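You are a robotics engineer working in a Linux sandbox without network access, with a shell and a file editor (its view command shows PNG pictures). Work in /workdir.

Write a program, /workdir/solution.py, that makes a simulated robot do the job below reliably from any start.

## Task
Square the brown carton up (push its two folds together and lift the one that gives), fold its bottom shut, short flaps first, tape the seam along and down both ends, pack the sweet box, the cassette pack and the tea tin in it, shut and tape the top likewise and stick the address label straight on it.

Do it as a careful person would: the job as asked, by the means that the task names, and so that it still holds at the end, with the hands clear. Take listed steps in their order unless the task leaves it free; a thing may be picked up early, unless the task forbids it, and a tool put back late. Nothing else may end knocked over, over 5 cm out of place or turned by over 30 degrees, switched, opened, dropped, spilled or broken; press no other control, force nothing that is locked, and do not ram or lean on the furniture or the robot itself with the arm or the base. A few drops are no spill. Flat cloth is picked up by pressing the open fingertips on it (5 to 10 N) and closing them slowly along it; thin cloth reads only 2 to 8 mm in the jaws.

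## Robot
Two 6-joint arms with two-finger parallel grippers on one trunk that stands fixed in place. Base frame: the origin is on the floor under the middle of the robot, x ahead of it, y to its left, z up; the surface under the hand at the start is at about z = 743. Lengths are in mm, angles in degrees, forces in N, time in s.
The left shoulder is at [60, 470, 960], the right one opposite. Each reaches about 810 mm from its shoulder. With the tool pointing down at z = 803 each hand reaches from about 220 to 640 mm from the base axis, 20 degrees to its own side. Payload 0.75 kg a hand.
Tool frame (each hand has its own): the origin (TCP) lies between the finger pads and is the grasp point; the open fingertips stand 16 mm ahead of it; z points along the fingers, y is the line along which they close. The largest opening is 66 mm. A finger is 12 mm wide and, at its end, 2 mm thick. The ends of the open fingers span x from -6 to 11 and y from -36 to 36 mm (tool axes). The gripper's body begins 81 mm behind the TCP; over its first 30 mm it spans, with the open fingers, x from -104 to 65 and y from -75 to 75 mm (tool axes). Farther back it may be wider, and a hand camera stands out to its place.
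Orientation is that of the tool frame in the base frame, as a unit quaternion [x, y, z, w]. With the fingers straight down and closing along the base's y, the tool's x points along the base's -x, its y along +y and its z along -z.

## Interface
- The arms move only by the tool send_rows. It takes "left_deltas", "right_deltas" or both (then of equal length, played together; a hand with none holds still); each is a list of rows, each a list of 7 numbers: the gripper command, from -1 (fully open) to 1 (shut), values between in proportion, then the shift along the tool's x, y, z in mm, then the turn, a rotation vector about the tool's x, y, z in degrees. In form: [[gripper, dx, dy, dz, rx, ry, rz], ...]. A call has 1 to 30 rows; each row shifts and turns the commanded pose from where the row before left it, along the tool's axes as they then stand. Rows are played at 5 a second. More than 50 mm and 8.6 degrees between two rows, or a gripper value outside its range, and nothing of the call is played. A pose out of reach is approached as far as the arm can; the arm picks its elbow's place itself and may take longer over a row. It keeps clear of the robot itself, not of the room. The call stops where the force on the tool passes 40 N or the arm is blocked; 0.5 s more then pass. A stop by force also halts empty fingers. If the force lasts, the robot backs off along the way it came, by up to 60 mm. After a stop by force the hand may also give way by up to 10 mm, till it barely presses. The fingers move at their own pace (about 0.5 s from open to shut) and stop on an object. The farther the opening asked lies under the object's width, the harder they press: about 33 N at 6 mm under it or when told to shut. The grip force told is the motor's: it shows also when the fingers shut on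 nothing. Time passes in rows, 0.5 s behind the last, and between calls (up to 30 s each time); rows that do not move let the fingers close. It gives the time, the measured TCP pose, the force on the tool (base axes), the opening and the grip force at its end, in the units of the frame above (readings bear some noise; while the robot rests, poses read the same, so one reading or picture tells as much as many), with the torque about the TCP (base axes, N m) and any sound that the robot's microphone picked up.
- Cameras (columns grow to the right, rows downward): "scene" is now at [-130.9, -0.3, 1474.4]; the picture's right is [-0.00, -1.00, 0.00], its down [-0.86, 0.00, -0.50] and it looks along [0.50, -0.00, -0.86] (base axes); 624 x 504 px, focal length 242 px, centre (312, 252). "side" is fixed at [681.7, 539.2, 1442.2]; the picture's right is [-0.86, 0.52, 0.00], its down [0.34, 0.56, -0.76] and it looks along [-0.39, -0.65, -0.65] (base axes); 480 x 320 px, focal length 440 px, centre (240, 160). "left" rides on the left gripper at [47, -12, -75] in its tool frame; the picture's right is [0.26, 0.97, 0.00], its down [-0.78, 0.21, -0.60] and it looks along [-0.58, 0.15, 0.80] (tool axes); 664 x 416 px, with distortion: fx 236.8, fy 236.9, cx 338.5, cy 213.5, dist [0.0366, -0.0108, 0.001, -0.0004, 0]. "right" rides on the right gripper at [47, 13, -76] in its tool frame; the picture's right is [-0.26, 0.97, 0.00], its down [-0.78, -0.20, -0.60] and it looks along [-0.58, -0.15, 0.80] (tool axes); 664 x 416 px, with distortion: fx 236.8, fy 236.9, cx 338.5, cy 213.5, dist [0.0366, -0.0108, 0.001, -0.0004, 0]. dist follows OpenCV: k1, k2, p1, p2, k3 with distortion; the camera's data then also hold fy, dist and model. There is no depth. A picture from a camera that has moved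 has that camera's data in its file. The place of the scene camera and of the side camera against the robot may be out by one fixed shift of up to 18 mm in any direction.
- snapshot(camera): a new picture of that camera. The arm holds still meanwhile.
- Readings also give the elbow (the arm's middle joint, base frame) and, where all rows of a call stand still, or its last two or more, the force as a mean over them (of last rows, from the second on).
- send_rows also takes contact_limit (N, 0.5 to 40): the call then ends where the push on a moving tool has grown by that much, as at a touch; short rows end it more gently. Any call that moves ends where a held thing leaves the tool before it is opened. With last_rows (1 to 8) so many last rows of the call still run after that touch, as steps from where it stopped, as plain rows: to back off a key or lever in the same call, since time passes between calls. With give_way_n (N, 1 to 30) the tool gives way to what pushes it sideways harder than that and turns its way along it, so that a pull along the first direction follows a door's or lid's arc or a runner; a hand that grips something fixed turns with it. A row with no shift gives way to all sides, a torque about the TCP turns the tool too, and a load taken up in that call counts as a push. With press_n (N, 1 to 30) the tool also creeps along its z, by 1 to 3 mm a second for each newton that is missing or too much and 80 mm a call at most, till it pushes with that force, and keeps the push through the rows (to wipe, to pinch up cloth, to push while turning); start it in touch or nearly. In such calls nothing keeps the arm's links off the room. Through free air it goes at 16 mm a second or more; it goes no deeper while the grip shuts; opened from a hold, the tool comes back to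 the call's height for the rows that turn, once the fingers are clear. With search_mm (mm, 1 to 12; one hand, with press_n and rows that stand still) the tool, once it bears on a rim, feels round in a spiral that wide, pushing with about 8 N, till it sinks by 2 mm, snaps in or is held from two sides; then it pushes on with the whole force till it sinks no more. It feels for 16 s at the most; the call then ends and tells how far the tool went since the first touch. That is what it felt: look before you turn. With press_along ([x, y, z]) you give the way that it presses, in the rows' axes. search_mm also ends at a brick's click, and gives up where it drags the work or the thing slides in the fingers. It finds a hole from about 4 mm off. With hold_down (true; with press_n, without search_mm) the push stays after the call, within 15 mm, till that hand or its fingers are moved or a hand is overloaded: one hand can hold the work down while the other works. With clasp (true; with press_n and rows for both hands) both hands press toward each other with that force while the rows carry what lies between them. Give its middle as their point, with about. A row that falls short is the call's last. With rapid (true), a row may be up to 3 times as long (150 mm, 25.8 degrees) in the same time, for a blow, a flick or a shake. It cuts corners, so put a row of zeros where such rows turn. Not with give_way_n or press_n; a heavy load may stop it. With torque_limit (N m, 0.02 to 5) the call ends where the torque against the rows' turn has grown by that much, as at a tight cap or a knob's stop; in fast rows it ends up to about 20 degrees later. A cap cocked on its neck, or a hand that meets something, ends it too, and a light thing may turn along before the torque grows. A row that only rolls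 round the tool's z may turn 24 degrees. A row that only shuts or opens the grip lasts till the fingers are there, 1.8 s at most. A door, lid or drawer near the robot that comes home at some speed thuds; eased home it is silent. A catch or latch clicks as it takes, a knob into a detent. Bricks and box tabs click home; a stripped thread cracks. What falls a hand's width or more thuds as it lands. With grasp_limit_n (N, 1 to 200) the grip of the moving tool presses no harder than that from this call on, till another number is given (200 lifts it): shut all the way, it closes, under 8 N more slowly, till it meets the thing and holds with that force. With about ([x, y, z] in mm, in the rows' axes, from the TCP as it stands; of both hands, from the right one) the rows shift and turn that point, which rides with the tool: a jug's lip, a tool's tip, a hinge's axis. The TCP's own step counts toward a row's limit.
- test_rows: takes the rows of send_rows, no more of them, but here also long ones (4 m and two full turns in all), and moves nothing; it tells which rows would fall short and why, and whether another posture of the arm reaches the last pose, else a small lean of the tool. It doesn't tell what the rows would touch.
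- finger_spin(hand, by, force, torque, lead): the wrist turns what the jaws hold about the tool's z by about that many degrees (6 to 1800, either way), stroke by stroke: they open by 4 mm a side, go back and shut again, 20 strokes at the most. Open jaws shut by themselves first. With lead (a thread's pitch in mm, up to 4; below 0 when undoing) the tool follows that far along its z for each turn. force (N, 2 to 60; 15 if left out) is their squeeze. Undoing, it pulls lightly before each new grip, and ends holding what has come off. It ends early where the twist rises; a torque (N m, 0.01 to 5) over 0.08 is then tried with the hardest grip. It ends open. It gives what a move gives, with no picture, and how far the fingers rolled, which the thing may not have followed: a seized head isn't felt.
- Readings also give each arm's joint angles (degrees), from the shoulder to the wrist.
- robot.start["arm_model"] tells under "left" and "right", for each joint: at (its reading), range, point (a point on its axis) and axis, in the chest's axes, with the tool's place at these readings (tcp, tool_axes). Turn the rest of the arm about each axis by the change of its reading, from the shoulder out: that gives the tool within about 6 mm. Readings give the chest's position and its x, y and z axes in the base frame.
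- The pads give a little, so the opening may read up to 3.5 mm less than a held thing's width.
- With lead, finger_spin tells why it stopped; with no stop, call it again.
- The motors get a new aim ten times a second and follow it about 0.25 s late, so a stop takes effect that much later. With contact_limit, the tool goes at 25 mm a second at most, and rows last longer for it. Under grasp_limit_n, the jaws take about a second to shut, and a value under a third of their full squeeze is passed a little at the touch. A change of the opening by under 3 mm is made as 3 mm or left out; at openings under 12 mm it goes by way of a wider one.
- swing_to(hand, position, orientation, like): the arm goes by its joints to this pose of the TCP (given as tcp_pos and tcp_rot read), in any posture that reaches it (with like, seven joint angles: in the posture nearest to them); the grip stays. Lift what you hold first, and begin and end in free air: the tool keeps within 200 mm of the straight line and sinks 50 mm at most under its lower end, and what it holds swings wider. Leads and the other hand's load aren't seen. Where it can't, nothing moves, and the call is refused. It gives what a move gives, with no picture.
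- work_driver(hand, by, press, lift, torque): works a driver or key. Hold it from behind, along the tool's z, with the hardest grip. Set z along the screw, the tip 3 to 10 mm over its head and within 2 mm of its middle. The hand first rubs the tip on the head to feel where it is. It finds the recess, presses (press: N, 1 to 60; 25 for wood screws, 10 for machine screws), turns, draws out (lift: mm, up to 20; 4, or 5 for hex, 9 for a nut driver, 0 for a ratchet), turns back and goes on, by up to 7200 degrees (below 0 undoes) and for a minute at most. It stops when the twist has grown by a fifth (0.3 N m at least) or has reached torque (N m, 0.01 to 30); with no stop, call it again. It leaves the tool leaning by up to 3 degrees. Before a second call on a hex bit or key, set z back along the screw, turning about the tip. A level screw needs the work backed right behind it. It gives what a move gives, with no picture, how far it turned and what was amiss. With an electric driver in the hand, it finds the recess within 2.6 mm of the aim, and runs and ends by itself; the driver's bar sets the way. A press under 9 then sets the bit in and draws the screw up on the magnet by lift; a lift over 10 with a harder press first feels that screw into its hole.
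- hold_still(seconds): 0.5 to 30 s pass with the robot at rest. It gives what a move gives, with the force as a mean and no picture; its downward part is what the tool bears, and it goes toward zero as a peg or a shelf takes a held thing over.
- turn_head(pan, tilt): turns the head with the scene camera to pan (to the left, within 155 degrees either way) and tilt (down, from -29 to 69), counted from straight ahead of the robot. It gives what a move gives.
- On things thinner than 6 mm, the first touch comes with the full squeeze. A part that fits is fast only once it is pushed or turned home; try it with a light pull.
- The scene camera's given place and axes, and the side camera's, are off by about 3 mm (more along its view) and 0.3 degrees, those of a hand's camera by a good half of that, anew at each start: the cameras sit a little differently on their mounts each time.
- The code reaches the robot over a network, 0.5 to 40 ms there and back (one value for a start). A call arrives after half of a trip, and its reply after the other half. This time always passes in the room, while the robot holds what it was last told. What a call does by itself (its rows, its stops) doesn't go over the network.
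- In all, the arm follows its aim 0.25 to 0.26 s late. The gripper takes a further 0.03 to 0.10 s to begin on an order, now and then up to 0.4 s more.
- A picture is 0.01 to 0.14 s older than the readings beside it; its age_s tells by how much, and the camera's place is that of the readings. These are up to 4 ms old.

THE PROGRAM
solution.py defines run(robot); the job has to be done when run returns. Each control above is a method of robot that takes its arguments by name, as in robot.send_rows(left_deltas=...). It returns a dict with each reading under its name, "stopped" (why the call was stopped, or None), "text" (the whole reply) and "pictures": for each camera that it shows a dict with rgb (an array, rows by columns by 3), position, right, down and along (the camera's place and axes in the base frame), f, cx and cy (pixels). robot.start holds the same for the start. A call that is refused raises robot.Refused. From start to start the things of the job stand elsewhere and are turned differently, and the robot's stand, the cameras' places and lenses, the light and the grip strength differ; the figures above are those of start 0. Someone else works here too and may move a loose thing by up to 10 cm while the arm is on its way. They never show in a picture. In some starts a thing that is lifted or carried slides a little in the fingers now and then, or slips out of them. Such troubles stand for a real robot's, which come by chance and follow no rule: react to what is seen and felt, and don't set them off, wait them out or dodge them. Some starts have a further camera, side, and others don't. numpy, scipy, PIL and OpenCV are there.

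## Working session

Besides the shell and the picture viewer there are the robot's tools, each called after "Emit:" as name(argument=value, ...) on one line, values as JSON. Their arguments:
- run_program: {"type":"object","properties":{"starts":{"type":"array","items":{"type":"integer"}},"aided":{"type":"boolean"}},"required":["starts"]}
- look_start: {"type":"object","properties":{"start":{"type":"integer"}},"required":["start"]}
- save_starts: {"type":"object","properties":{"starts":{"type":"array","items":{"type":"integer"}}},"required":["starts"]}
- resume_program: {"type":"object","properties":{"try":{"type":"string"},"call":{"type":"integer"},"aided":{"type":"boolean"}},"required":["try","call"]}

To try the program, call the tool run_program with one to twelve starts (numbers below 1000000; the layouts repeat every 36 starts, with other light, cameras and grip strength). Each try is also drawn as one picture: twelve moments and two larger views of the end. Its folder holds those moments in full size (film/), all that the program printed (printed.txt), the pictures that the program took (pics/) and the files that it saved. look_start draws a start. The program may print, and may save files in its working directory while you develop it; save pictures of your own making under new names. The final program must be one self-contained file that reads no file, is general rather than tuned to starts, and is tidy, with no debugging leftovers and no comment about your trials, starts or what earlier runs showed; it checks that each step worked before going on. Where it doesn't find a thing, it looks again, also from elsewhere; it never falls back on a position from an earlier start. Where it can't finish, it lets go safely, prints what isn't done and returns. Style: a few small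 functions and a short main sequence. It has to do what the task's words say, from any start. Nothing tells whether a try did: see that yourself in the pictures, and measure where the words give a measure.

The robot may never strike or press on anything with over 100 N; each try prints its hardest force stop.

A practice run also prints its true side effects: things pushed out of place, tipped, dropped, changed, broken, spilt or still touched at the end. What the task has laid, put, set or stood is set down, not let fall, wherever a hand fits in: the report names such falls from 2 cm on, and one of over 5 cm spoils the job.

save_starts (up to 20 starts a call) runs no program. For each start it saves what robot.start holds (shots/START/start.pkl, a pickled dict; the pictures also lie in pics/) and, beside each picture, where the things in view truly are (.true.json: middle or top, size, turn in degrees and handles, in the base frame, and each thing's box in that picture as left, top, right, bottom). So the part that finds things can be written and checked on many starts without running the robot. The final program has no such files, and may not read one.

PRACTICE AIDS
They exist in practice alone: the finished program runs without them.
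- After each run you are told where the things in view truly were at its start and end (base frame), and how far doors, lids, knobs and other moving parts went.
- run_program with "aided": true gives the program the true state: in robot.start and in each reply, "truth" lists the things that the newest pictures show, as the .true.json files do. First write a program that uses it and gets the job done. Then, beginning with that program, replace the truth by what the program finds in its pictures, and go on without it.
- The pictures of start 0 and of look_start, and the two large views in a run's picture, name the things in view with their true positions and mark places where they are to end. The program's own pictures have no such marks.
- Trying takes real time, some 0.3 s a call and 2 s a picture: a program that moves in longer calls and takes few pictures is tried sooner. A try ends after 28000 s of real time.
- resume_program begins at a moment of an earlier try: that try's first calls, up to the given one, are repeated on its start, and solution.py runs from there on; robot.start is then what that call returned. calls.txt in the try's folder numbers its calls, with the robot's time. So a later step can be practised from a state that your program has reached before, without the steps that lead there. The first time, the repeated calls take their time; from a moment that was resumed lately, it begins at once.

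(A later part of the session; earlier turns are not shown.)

View /workdir/v/a.png

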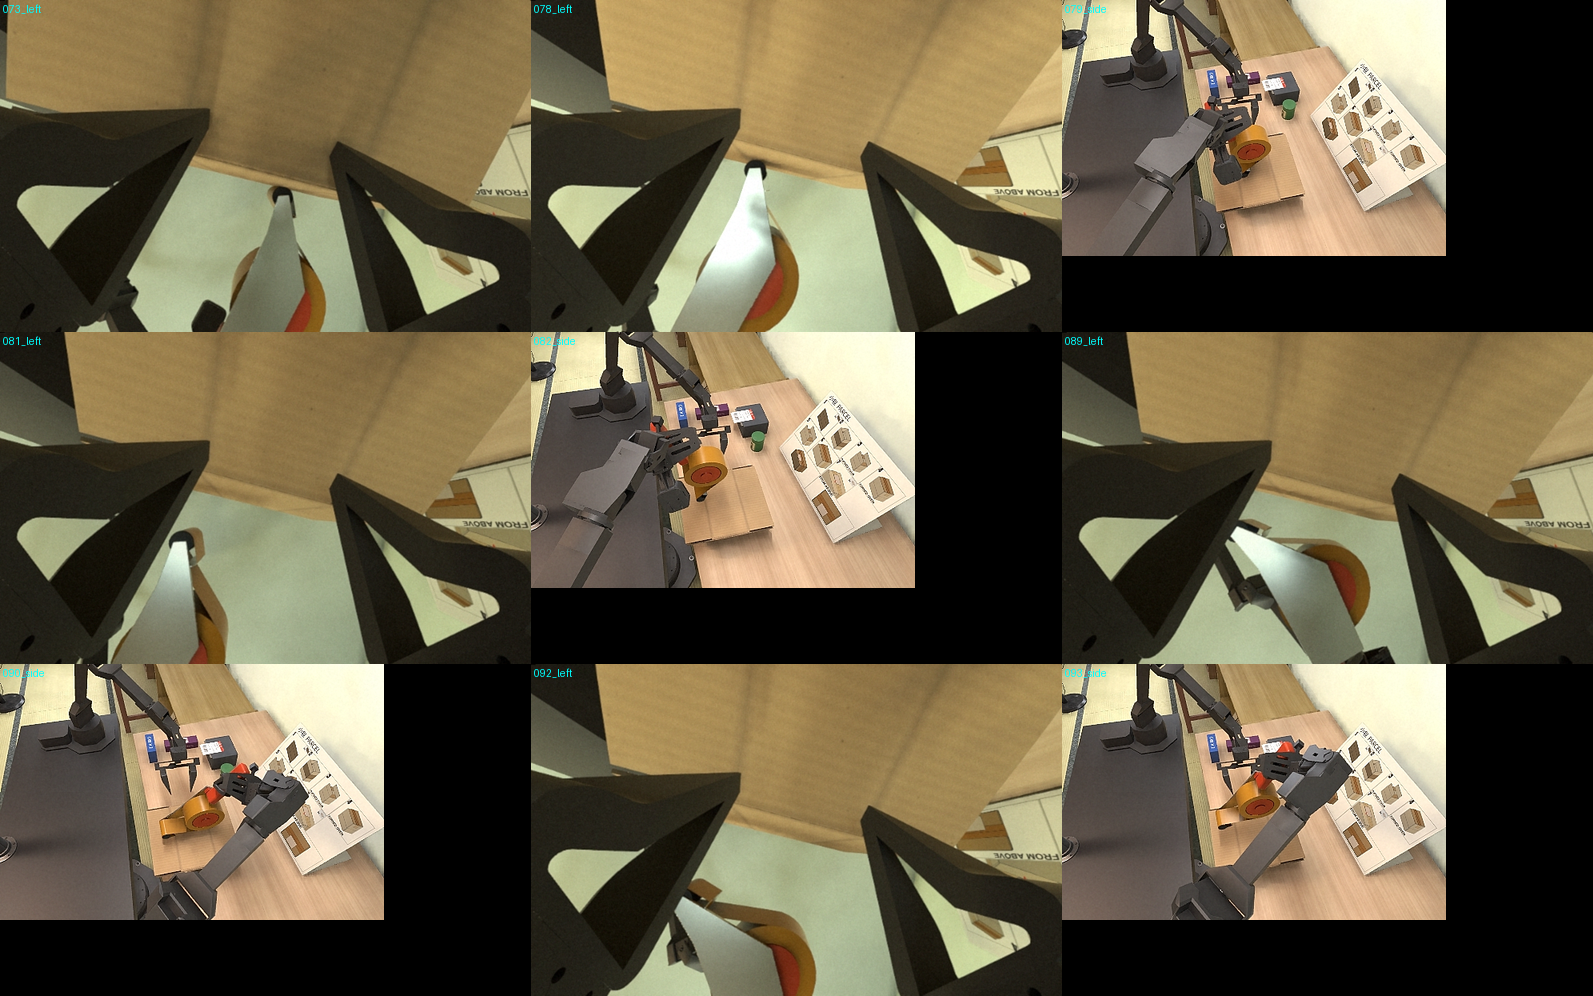

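```bash
cd /workdir; ls; ls dev src runs
```

```text
__pycache__
dev
last
mk
pics
runs
shots
solution.py
src
start0
v
dev:
ba.py
bot1.py
cal1.py
cal2.py
cal3.py
dims.pkl
dog.py
e_1.py
e_cal.py
e_sq.py
e_sq_ok.py
e_thr.py
kin.py
lib0.py
mont.py
rect.py
stiff.py
top.py
vis.py

runs:
003_start7
004_start11
004_start18
004_start23
005_start11
006_start11
007_start11
008_start16
008_start3
009_start11
010_start11
011_start11
012_start11
013_start11
014_start11
015_start11
016_start11
017_start11
018_start11
019_start11
020_start11
021_start11
022_start11
023_start11
024_start11
025_start11

src:
p1_math.py
p2_shapes.py
p3_vision.py
```

```bash
cd /workdir; cat dev/dog.py dev/kin.py dev/bot1.py; cat mk last
```

```text
import threading as _th, os as _os
_dog=_th.Timer(900,lambda:_os._exit(3)); _dog.daemon=True; _dog.start()
import numpy as np, pickle, time, json
from scipy.spatial.transform import Rotation as Rot
np.set_printoptions(precision=1, suppress=True, linewidth=190)
SIDE={'left':1,'right':-1}
UP=np.array([0,0,1.])
def unit(v):
    v=np.asarray(v,float); return v/np.linalg.norm(v)
def rot(axis,deg):
    if isinstance(axis,str): axis=np.eye(3)['xyz'.index(axis)]
    return Rot.from_rotvec(unit(axis)*np.radians(deg)).as_matrix()
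def rotvec(R): return np.degrees(Rot.from_matrix(R).as_rotvec())
def frame(z,x=None,y=None):
    z=unit(z)
    if x is not None:
        x=np.asarray(x,float); x=unit(x-z*(x@z)); y=np.cross(z,x)
    else:
        y=np.asarray(y,float); y=unit(y-z*(y@z)); x=np.cross(y,z)
    return np.column_stack([x,y,z])
L1,L2,L3,BEND=305.94,300.,199.8,11.31
T0=np.array([[0,0,1.],[0,1,0],[-1,0,0]])
def shoulder(h): return np.array([60,470.*SIDE[h],960])
def chain(h,q):
    m=-SIDE[h]
    A=rot('z',m*q[0]); B=A@rot('y',q[1]+q[2]-90); C=B@rot('x',m*q[3]); D=C@rot('y',q[4])
    s=shoulder(h); e=s+A@rot('y',q[1]+BEND)@UP*L1; w=e+B[:,0]*L2; p=w+D[:,0]*L3
    pts=np.array([s,s,e,w,w,p]); ax=np.array([m*UP,A[:,1],A[:,1],m*B[:,0],C[:,1],m*D[:,0]])
    return p,D@rot('x',m*q[5])@T0,pts,ax
def fk(h,q): return chain(h,q)[:2]
def ik(h,p,R,near=None):
    m=-SIDE[h]; w=p-R[:,2]*L3-shoulder(h); r=np.hypot(w[0],w[1]); d=np.linalg.norm(w)
    a=np.degrees(np.arctan2(w[1],w[0])); dd=min(d,L1+L2-.01)
    acos=lambda c:np.degrees(np.arccos(np.clip(c,-1,1)))
    q2=np.degrees(np.arctan2(r,w[2]))-acos((L1**2+dd**2-L2**2)/(2*L1*dd))-BEND
    q3=180-acos((L1**2+L2**2-dd**2)/(2*L1*L2))+BEND
    M=(rot('z',a)@rot('y',q2+q3-90)).T@R@T0.T
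    q5=acos(M[0,0]); q4=np.degrees(np.arctan2(M[1,0],-M[2,0])); q6=np.degrees(np.arctan2(M[0,1],M[0,2]))
    wrap=lambda x:(x+180)%360-180
    c=[np.array([m*a,q2,q3,m*q4,q5,m*q6]),np.array([m*a,q2,q3,wrap(m*q4+180),-q5,wrap(m*q6+180)])]
    if near is None: return c[0]
    return min(c,key=lambda q:np.abs(q-near).sum())
def reach(h,p,R): return np.linalg.norm(p-R[:,2]*L3-shoulder(h))
def joints(rep,h): return np.delete(np.array(rep[h+'_joint angles']),2)
DOWN=frame([0,0,-1],x=[-1,0,0])
import builtins
OUT=open('out.txt','w')
def print(*a,**k): builtins.print(*a,**k,file=OUT,flush=True)
OFF={'left':np.array([0,.16,-.35,-.92,1.54,-.23]),'right':np.array([-1.09,-.32,-.42,2.72,1.89,-.04])}
GIVE=np.array([.39,.36,.2,.9,.25,2.5]); LOG=[]; LAG=np.array([.1,.95,.42,.2,.22,.2])
class Bot:
    def __init__(s,robot):
        s.r=robot; s.last=robot.start; s.cmd={}; s.g={}; s.T={}; s.pics=[]; s.quiet=False; s.q={}; s.qc={}; s.dir={}; s.bias={}; s.push={h:np.zeros(3) for h in SIDE}; s.pushed=dict(s.push)
        for h in('left','right'):
            s.sync(h); s.bias[h]=np.zeros(6); w=s.last[h+'_width']
            s.g[h]=1 if s.last[h+'_grip_force']>5 else float(np.clip(1-w/33,-1,1))
        s.note(robot.start)
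    def note(s,rep):
        for t in rep.get('truth') or []: s.T[t['name'].replace('brown carton ','')]=t
    def pose(s,h):
        return fk(h,s.qm(h)+OFF[h])
    def qm(s,h):
        return ik(h,np.array(s.last[h+'_tcp_pos']),Rot.from_quat(s.last[h+'_tcp_rot']).as_matrix(),joints(s.last,h))
    def F(s,h): return np.array(s.last[h+'_wrist_force'])
    def snap(s,*cams):
        for c in cams:
            r=s.r.snapshot(camera=c); s.note(r); p=dict(r['pictures'][c]); p['cam']=c
            p['rep']={k:v for k,v in s.last.items() if k not in('pictures',)}; p['T']=dict(s.T); s.pics.append(p)
    def play(s,paths,learn=False,**kw):
        n=max(map(len,paths.values())); Q={}
        for h,path in paths.items():
            path=list(path)+[path[-1]]*(n-len(path)); Q[h]=[np.r_[s.qc[h],s.g[h]]]
            for i,(p,R,g) in enumerate(path):
                q=ik(h,p,R,s.q[h])-OFF[h]; s.dir[h]=np.clip(s.dir[h]+(q-s.q[h])/.1,-1,1); s.q[h]=q
                if reach(h,p,R)>602 and i==n-1: print('REACH',h,p)
                pp,_,pts,ax=chain(h,q); F=s.pushed[h]+(s.push[h]-s.pushed[h])*min(1,(i+1)/min(n,4))
                Q[h].append(np.r_[q+LAG*s.dir[h]+s.bias[h]+GIVE*(np.cross(ax,(pp-pts)/1000)@F),g])
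            s.cmd[h]=path[-1][:2]; s.g[h]=path[-1][2]; s.qc[h]=Q[h][-1][:6]; s.pushed[h]=s.push[h]
        rows={h:[] for h in Q}
        for i in range(n):
            k=1
            for h in Q:
                (p0,R0),(p1,R1)=fk(h,Q[h][i]),fk(h,Q[h][i+1])
                k=max(k,int(np.ceil(max(np.linalg.norm(p1-p0)/47,np.linalg.norm(rotvec(R0.T@R1))/8))))
            for h in Q:
                P=[fk(h,Q[h][i]+(Q[h][i+1]-Q[h][i])*j/k) for j in range(k+1)]
                rows[h]+=[[float(v) for v in [Q[h][i+1][6],*(R0.T@(p1-p0)),*rotvec(R0.T@R1)]] for (p0,R0),(p1,R1) in zip(P,P[1:])]
        for i in range(0,len(rows[h]),30):
            s.last=s.r.send_rows(**{h+'_deltas':r[i:i+30] for h,r in rows.items()},**kw); s.note(s.last)
            if s.last['stopped']:
                for h in SIDE: s.sync(h); s.push[h]=s.pushed[h]=np.zeros(3)
                break
        LOG.append(dict(q=dict(s.q),qc=dict(s.qc),dir=dict(s.dir),hands=list(Q),learn=learn,rep={k:v for k,v in s.last.items() if k!='pictures'}))
        for h in rows:
            pm,Rm=s.pose(h); p,R=s.cmd[h]
            if learn and not s.last['stopped']: s.bias[h]=s.bias[h]+.8*(s.q[h]-joints(s.last,h))
            if not s.quiet or s.last['stopped']: print(h[0],s.last['t'],pm.round(),'e',pm-p,'F',s.F(h).round(),'w',s.last[h+'_width'],s.last['stopped'] or '')
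        return s.last['stopped']
    def sync(s,h):
        s.cmd[h]=s.pose(h); s.q[h]=s.qm(h); s.qc[h]=s.q[h]; s.dir[h]=np.zeros(6)
    def line(s,h,pts,step=35,turn=7):
        p0,R0=s.cmd[h]; g=s.g[h]; out=[]
        for w in pts:
            p=p0 if w[0] is None else np.array(w[0],float); R=R0 if len(w)<2 or w[1] is None else w[1]
            if len(w)>2 and w[2] is not None: g=w[2]
            rv=rotvec(R0.T@R); n=max(1,int(np.ceil(max(np.linalg.norm(p-p0)/step,np.linalg.norm(rv)/turn))))
            out+=[(p0+(p-p0)*i/n,R0@Rot.from_rotvec(np.radians(rv)*i/n).as_matrix(),g) for i in range(1,n+1)]; p0,R0=p,R
        return out
    def go(s,h,p=None,R=None,g=None,step=35,turn=7,**kw):
        return s.play({h:s.line(h,[(p,R,g)],step,turn)},**kw)
    def via(s,h,pts,step=35,turn=7,**kw):
        return s.play({h:s.line(h,pts,step,turn)},**kw)
    def both(s,l,r,step=35,turn=7,**kw):
        return s.play({'left':s.line('left',l,step,turn),'right':s.line('right',r,step,turn)},**kw)
    def by(s,h,d,**kw): return s.go(h,s.cmd[h][0]+d,**kw)
    def fix(s,h,p,n=3,tol=1.5):
        for i in range(n):
            e=np.array(p)-s.pose(h)[0]
            if np.linalg.norm(e)<tol: break
            s.by(h,e)
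    def save(s):
        pickle.dump(dict(log=LOG,pics=s.pics),open('log.pkl','wb'))
DOWN=frame([0,0,-1],x=[-1,0,0])
CAMP={'left':np.array([47,-12,-75.]),'right':np.array([47,13,-76.])}
CAMA={'left':unit([-.58,.15,.8]),'right':unit([-.58,-.15,.8])}
def run(robot):
    b=Bot(robot)
    try: main(b)
    finally:
        b.save(); OUT.close()

def st(b,tag=''):
    T=b.T; c=T['brown carton']; print('   ',tag,c['centre'],c['yaw'],c['tilt'],' '.join(''.join(w[0] for w in k.split())+'=%d'%T[k]['now'] for k in T if 'now' in T[k] and (abs(T[k]['now'])>1) and k not in('back wall','right wall')))
def topgrip(h,p,yaw):
    d=p-shoulder(h); az=np.degrees(np.arctan2(d[1],d[0])); yaw=az+(yaw-az+90)%180-90
    return rot('z',yaw)@DOWN
def shift(b,h,name,xy,yaw):
    t=b.T[name]; p=np.array([*t['centre'][:2],t['foot_top_z'][1]-12]); R=topgrip(h,p,t['yaw']); p2=np.array([*xy,p[2]]); R2=topgrip(h,p2,yaw)
    b.go(h,p+UP*110,R,-1,learn=True); b.go(h,p+UP*40,learn=True); b.go(h,p,step=15); b.go(h,g=1)
    b.via(h,[(p+UP*110,),(p2+UP*110,R2),(p2+UP*20,)],learn=True); b.go(h,p2,step=10); b.go(h,g=-1); b.go(h,p2+UP*120)
sind=lambda a:np.sin(np.radians(a)); cosd=lambda a:np.cos(np.radians(a))
def lookat(b,h,eye,target,xh=None):
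    eye=np.array(eye,float); d=unit(np.array(target)-eye); best=None
    B=frame(CAMA[h],x=[1,0,0])
    for a in range(0,360,15):
        R=rot(d,a)@frame(d,x=[1,.1,.01])@B.T; p=eye-R@CAMP[h]; q=ik(h,p,R)
        low=min((p+R@k)[2] for k in([0,36,16],[0,-36,16],[-104,0,-81],[-104,0,-125],[0,75,-81],[0,-75,-81],[65,0,-80]))
        c=max(0,reach(h,p,R)-580)*5+abs(q[3])*.5+abs(q[5])*.2+max(0,q[4]-115)*9+max(0,20-q[4])*5+max(0,815-low)*9
        if best is None or c<best[0]: best=(c,p,R)
    b.via(h,[(b.cmd[h][0]+UP*40,),(best[1]+UP*40,best[2]),(best[1],)],learn=True); b.snap(h)
#!/bin/sh
cd /workdir; cat dev/dog.py dev/kin.py dev/bot1.py "$@" > solution.py; python3 -m py_compile solution.py; date
#!/bin/bash
# last [cols scale] : print out.txt of the newest run, montage of its pictures
cd /workdir; R=$(ls -dt runs/* | head -1); echo $R; cat $R/out.txt | tr -d "'" | tr -s ' '; cat $R/printed.txt | tail -15
python3 dev/mont.py v/a.png ${1:-3} ${2:-0.8} $(ls $R/pics/*.png | grep -v '/000_' | tail -n +${3:-1} | head -${4:-12})
```

```bash
cd /workdir; cat dev/e_sq_ok.py dev/e_1.py
```

```text
def main(b):
    b.quiet=True
    b.snap('scene'); T=b.T; st(b)
    z=743
    def fr():
        global u,v,w,f
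        c=np.array([*T['brown carton']['centre'][:2],z]); C=rot('z',T['brown carton']['yaw'])
        u,v,w=C.T; f=lambda *a:c+C@a
    def tl(p,t,g=1): R=frame(sind(t)*u-cosd(t)*w,x=-v); return p-R@[2,-2,16],R,g
    def tr(p,t,g=-1): R=frame(-sind(t)*u-cosd(t)*w,x=-v); return p-R@[2,-33,12],R,g
    fr(); lt,rt,zl,zr=23,17,1.5,5.5
    b.both([tl(f(-123,0,60),lt),tl(f(-123,0,25),lt)],[tr(f(274,0,60),rt),tr(f(274,0,30),rt)],learn=True)
    b.both([tl(f(-123,0,zl),lt),tl(f(-110,0,zl),lt)],[tr(f(274,0,zr),rt),tr(f(260,0,zr),rt)],step=8)
    for F in(14,18,22,26,30):
        b.push={'left':u*F,'right':-u*F}
        b.both([tl(f(-105,0,zl),lt)]*3,[tr(f(261,0,zr),rt)]*3,step=8)
        b.both([tl(f(-105,0,zl),t) for t in(23,23,20,18,20,23,26,29,26,23)],[tr(f(261,0,zr+14),rt)],step=8); st(b,F)
        if T['left wall']['now']>4: break
    def arc(a,t):
        d=unit([220+150*cosd(a),0,150*sind(a)]); F=np.interp(a,[8,25,50],[22,13,6])*(d[0]*u+d[2]*w)
        b.push={'left':F*[1,1,0],'right':-F}
        b.both([tl(f(-107,0,zl),np.interp(a,[10,95],[23,49]))],[tr(f(112+150*cosd(a),0,150*sind(a)),t)],step=12)
        print(a,b.F('left'),b.F('right'),end=''); st(b)
    for a,t in[(15,17),(25,16),(45,14),(65,12),(85,10)]: arc(a,t)
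    b.snap('side','right')
    b.push['right']=-u*2-w*8
    b.go('right',*tr(f(112+150*cosd(85),0,163),-2),step=4,turn=3); st(b)
    b.push['left']=u*0; b.by('left',-u*100+w*60); st(b)
    b.snap('side','right')
    P=lambda a,h=0:tr(f(112+150*cosd(min(a,120)),0,16+150*sind(a)+h),-5)
    b.via('right',[P(a) for a in np.linspace(90,120,4)],step=10); print(T['left wall']['now'])
    b.push['right']=-w*3; b.via('right',[P(a) for a in np.linspace(120,172,6)],step=12)
    b.r.hold_still(seconds=8)
    print(T['left wall']['now'],b.F('right')); b.snap('side')
    b.push['right']=w*0; b.go('right',*P(118,60),step=10); print('free',T['left wall']['now'])
    b.snap('scene')
def gs(b,tag=''):
    t=b.T['red tape gun']; p,R=b.pose('right'); print('  gun',tag,R.T@(t['centre']-p),t.get('tilt'),'e',p-b.cmd['right'][0],'F',b.F('right').round(),b.last['right_width'],[l for l in b.last['text'].split('\n') if 'sound' in l or 'heard' in l])
def main(b):
    b.quiet=True
    b.snap('scene'); T=b.T; print(b.r.start['text'][:900]); print(list(b.r.start))
    H=rot('y',-6)@frame([1,0,-1],x=[-1,0,-1]); grip=np.array([-72,-17.5,20]); roller=np.array([141,-51,29])
    def at(x,zz,beta):
        Q=rot('y',-beta)@frame([0,-1,0],x=[0,0,-1]); return np.array([x,-80,900+12.5+zz])+Q@(grip-roller),Q@H
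    RL=frame([0,-1,-.8],x=[0,1,-1])
    b.both([([380,70,990],RL,-1),([380,70,935],)],[at(420,120,20),at(420,25,20)],learn=True); gs(b)
    b.go('left',[380,70,912],step=6); b.push['left']=-UP*12; b.go('left')
    b.go('right',*at(420,0,20),step=5); gs(b); b.push['right']=-UP*10; b.go('right',*at(420,0,20)); gs(b,'pressed'); b.snap('left')
    for x in(400,370,345): b.go('right',*at(x,0,20),step=10); gs(b)
    b.snap('left','side'); b.push['right']=UP*0
    b.go('right',*at(310,30,20),step=10); gs(b); b.snap('left','side')
    for be in(0,-10,-20,-30,-40):
        b.go('right',*at(310,30,be)); gs(b,be)
    b.snap('left','side')
    b.go('right',*at(280,60,-30),step=10); gs(b)
    b.snap('left','side'); print([(k,v) for k,v in T.items() if 'tape' in k])
```

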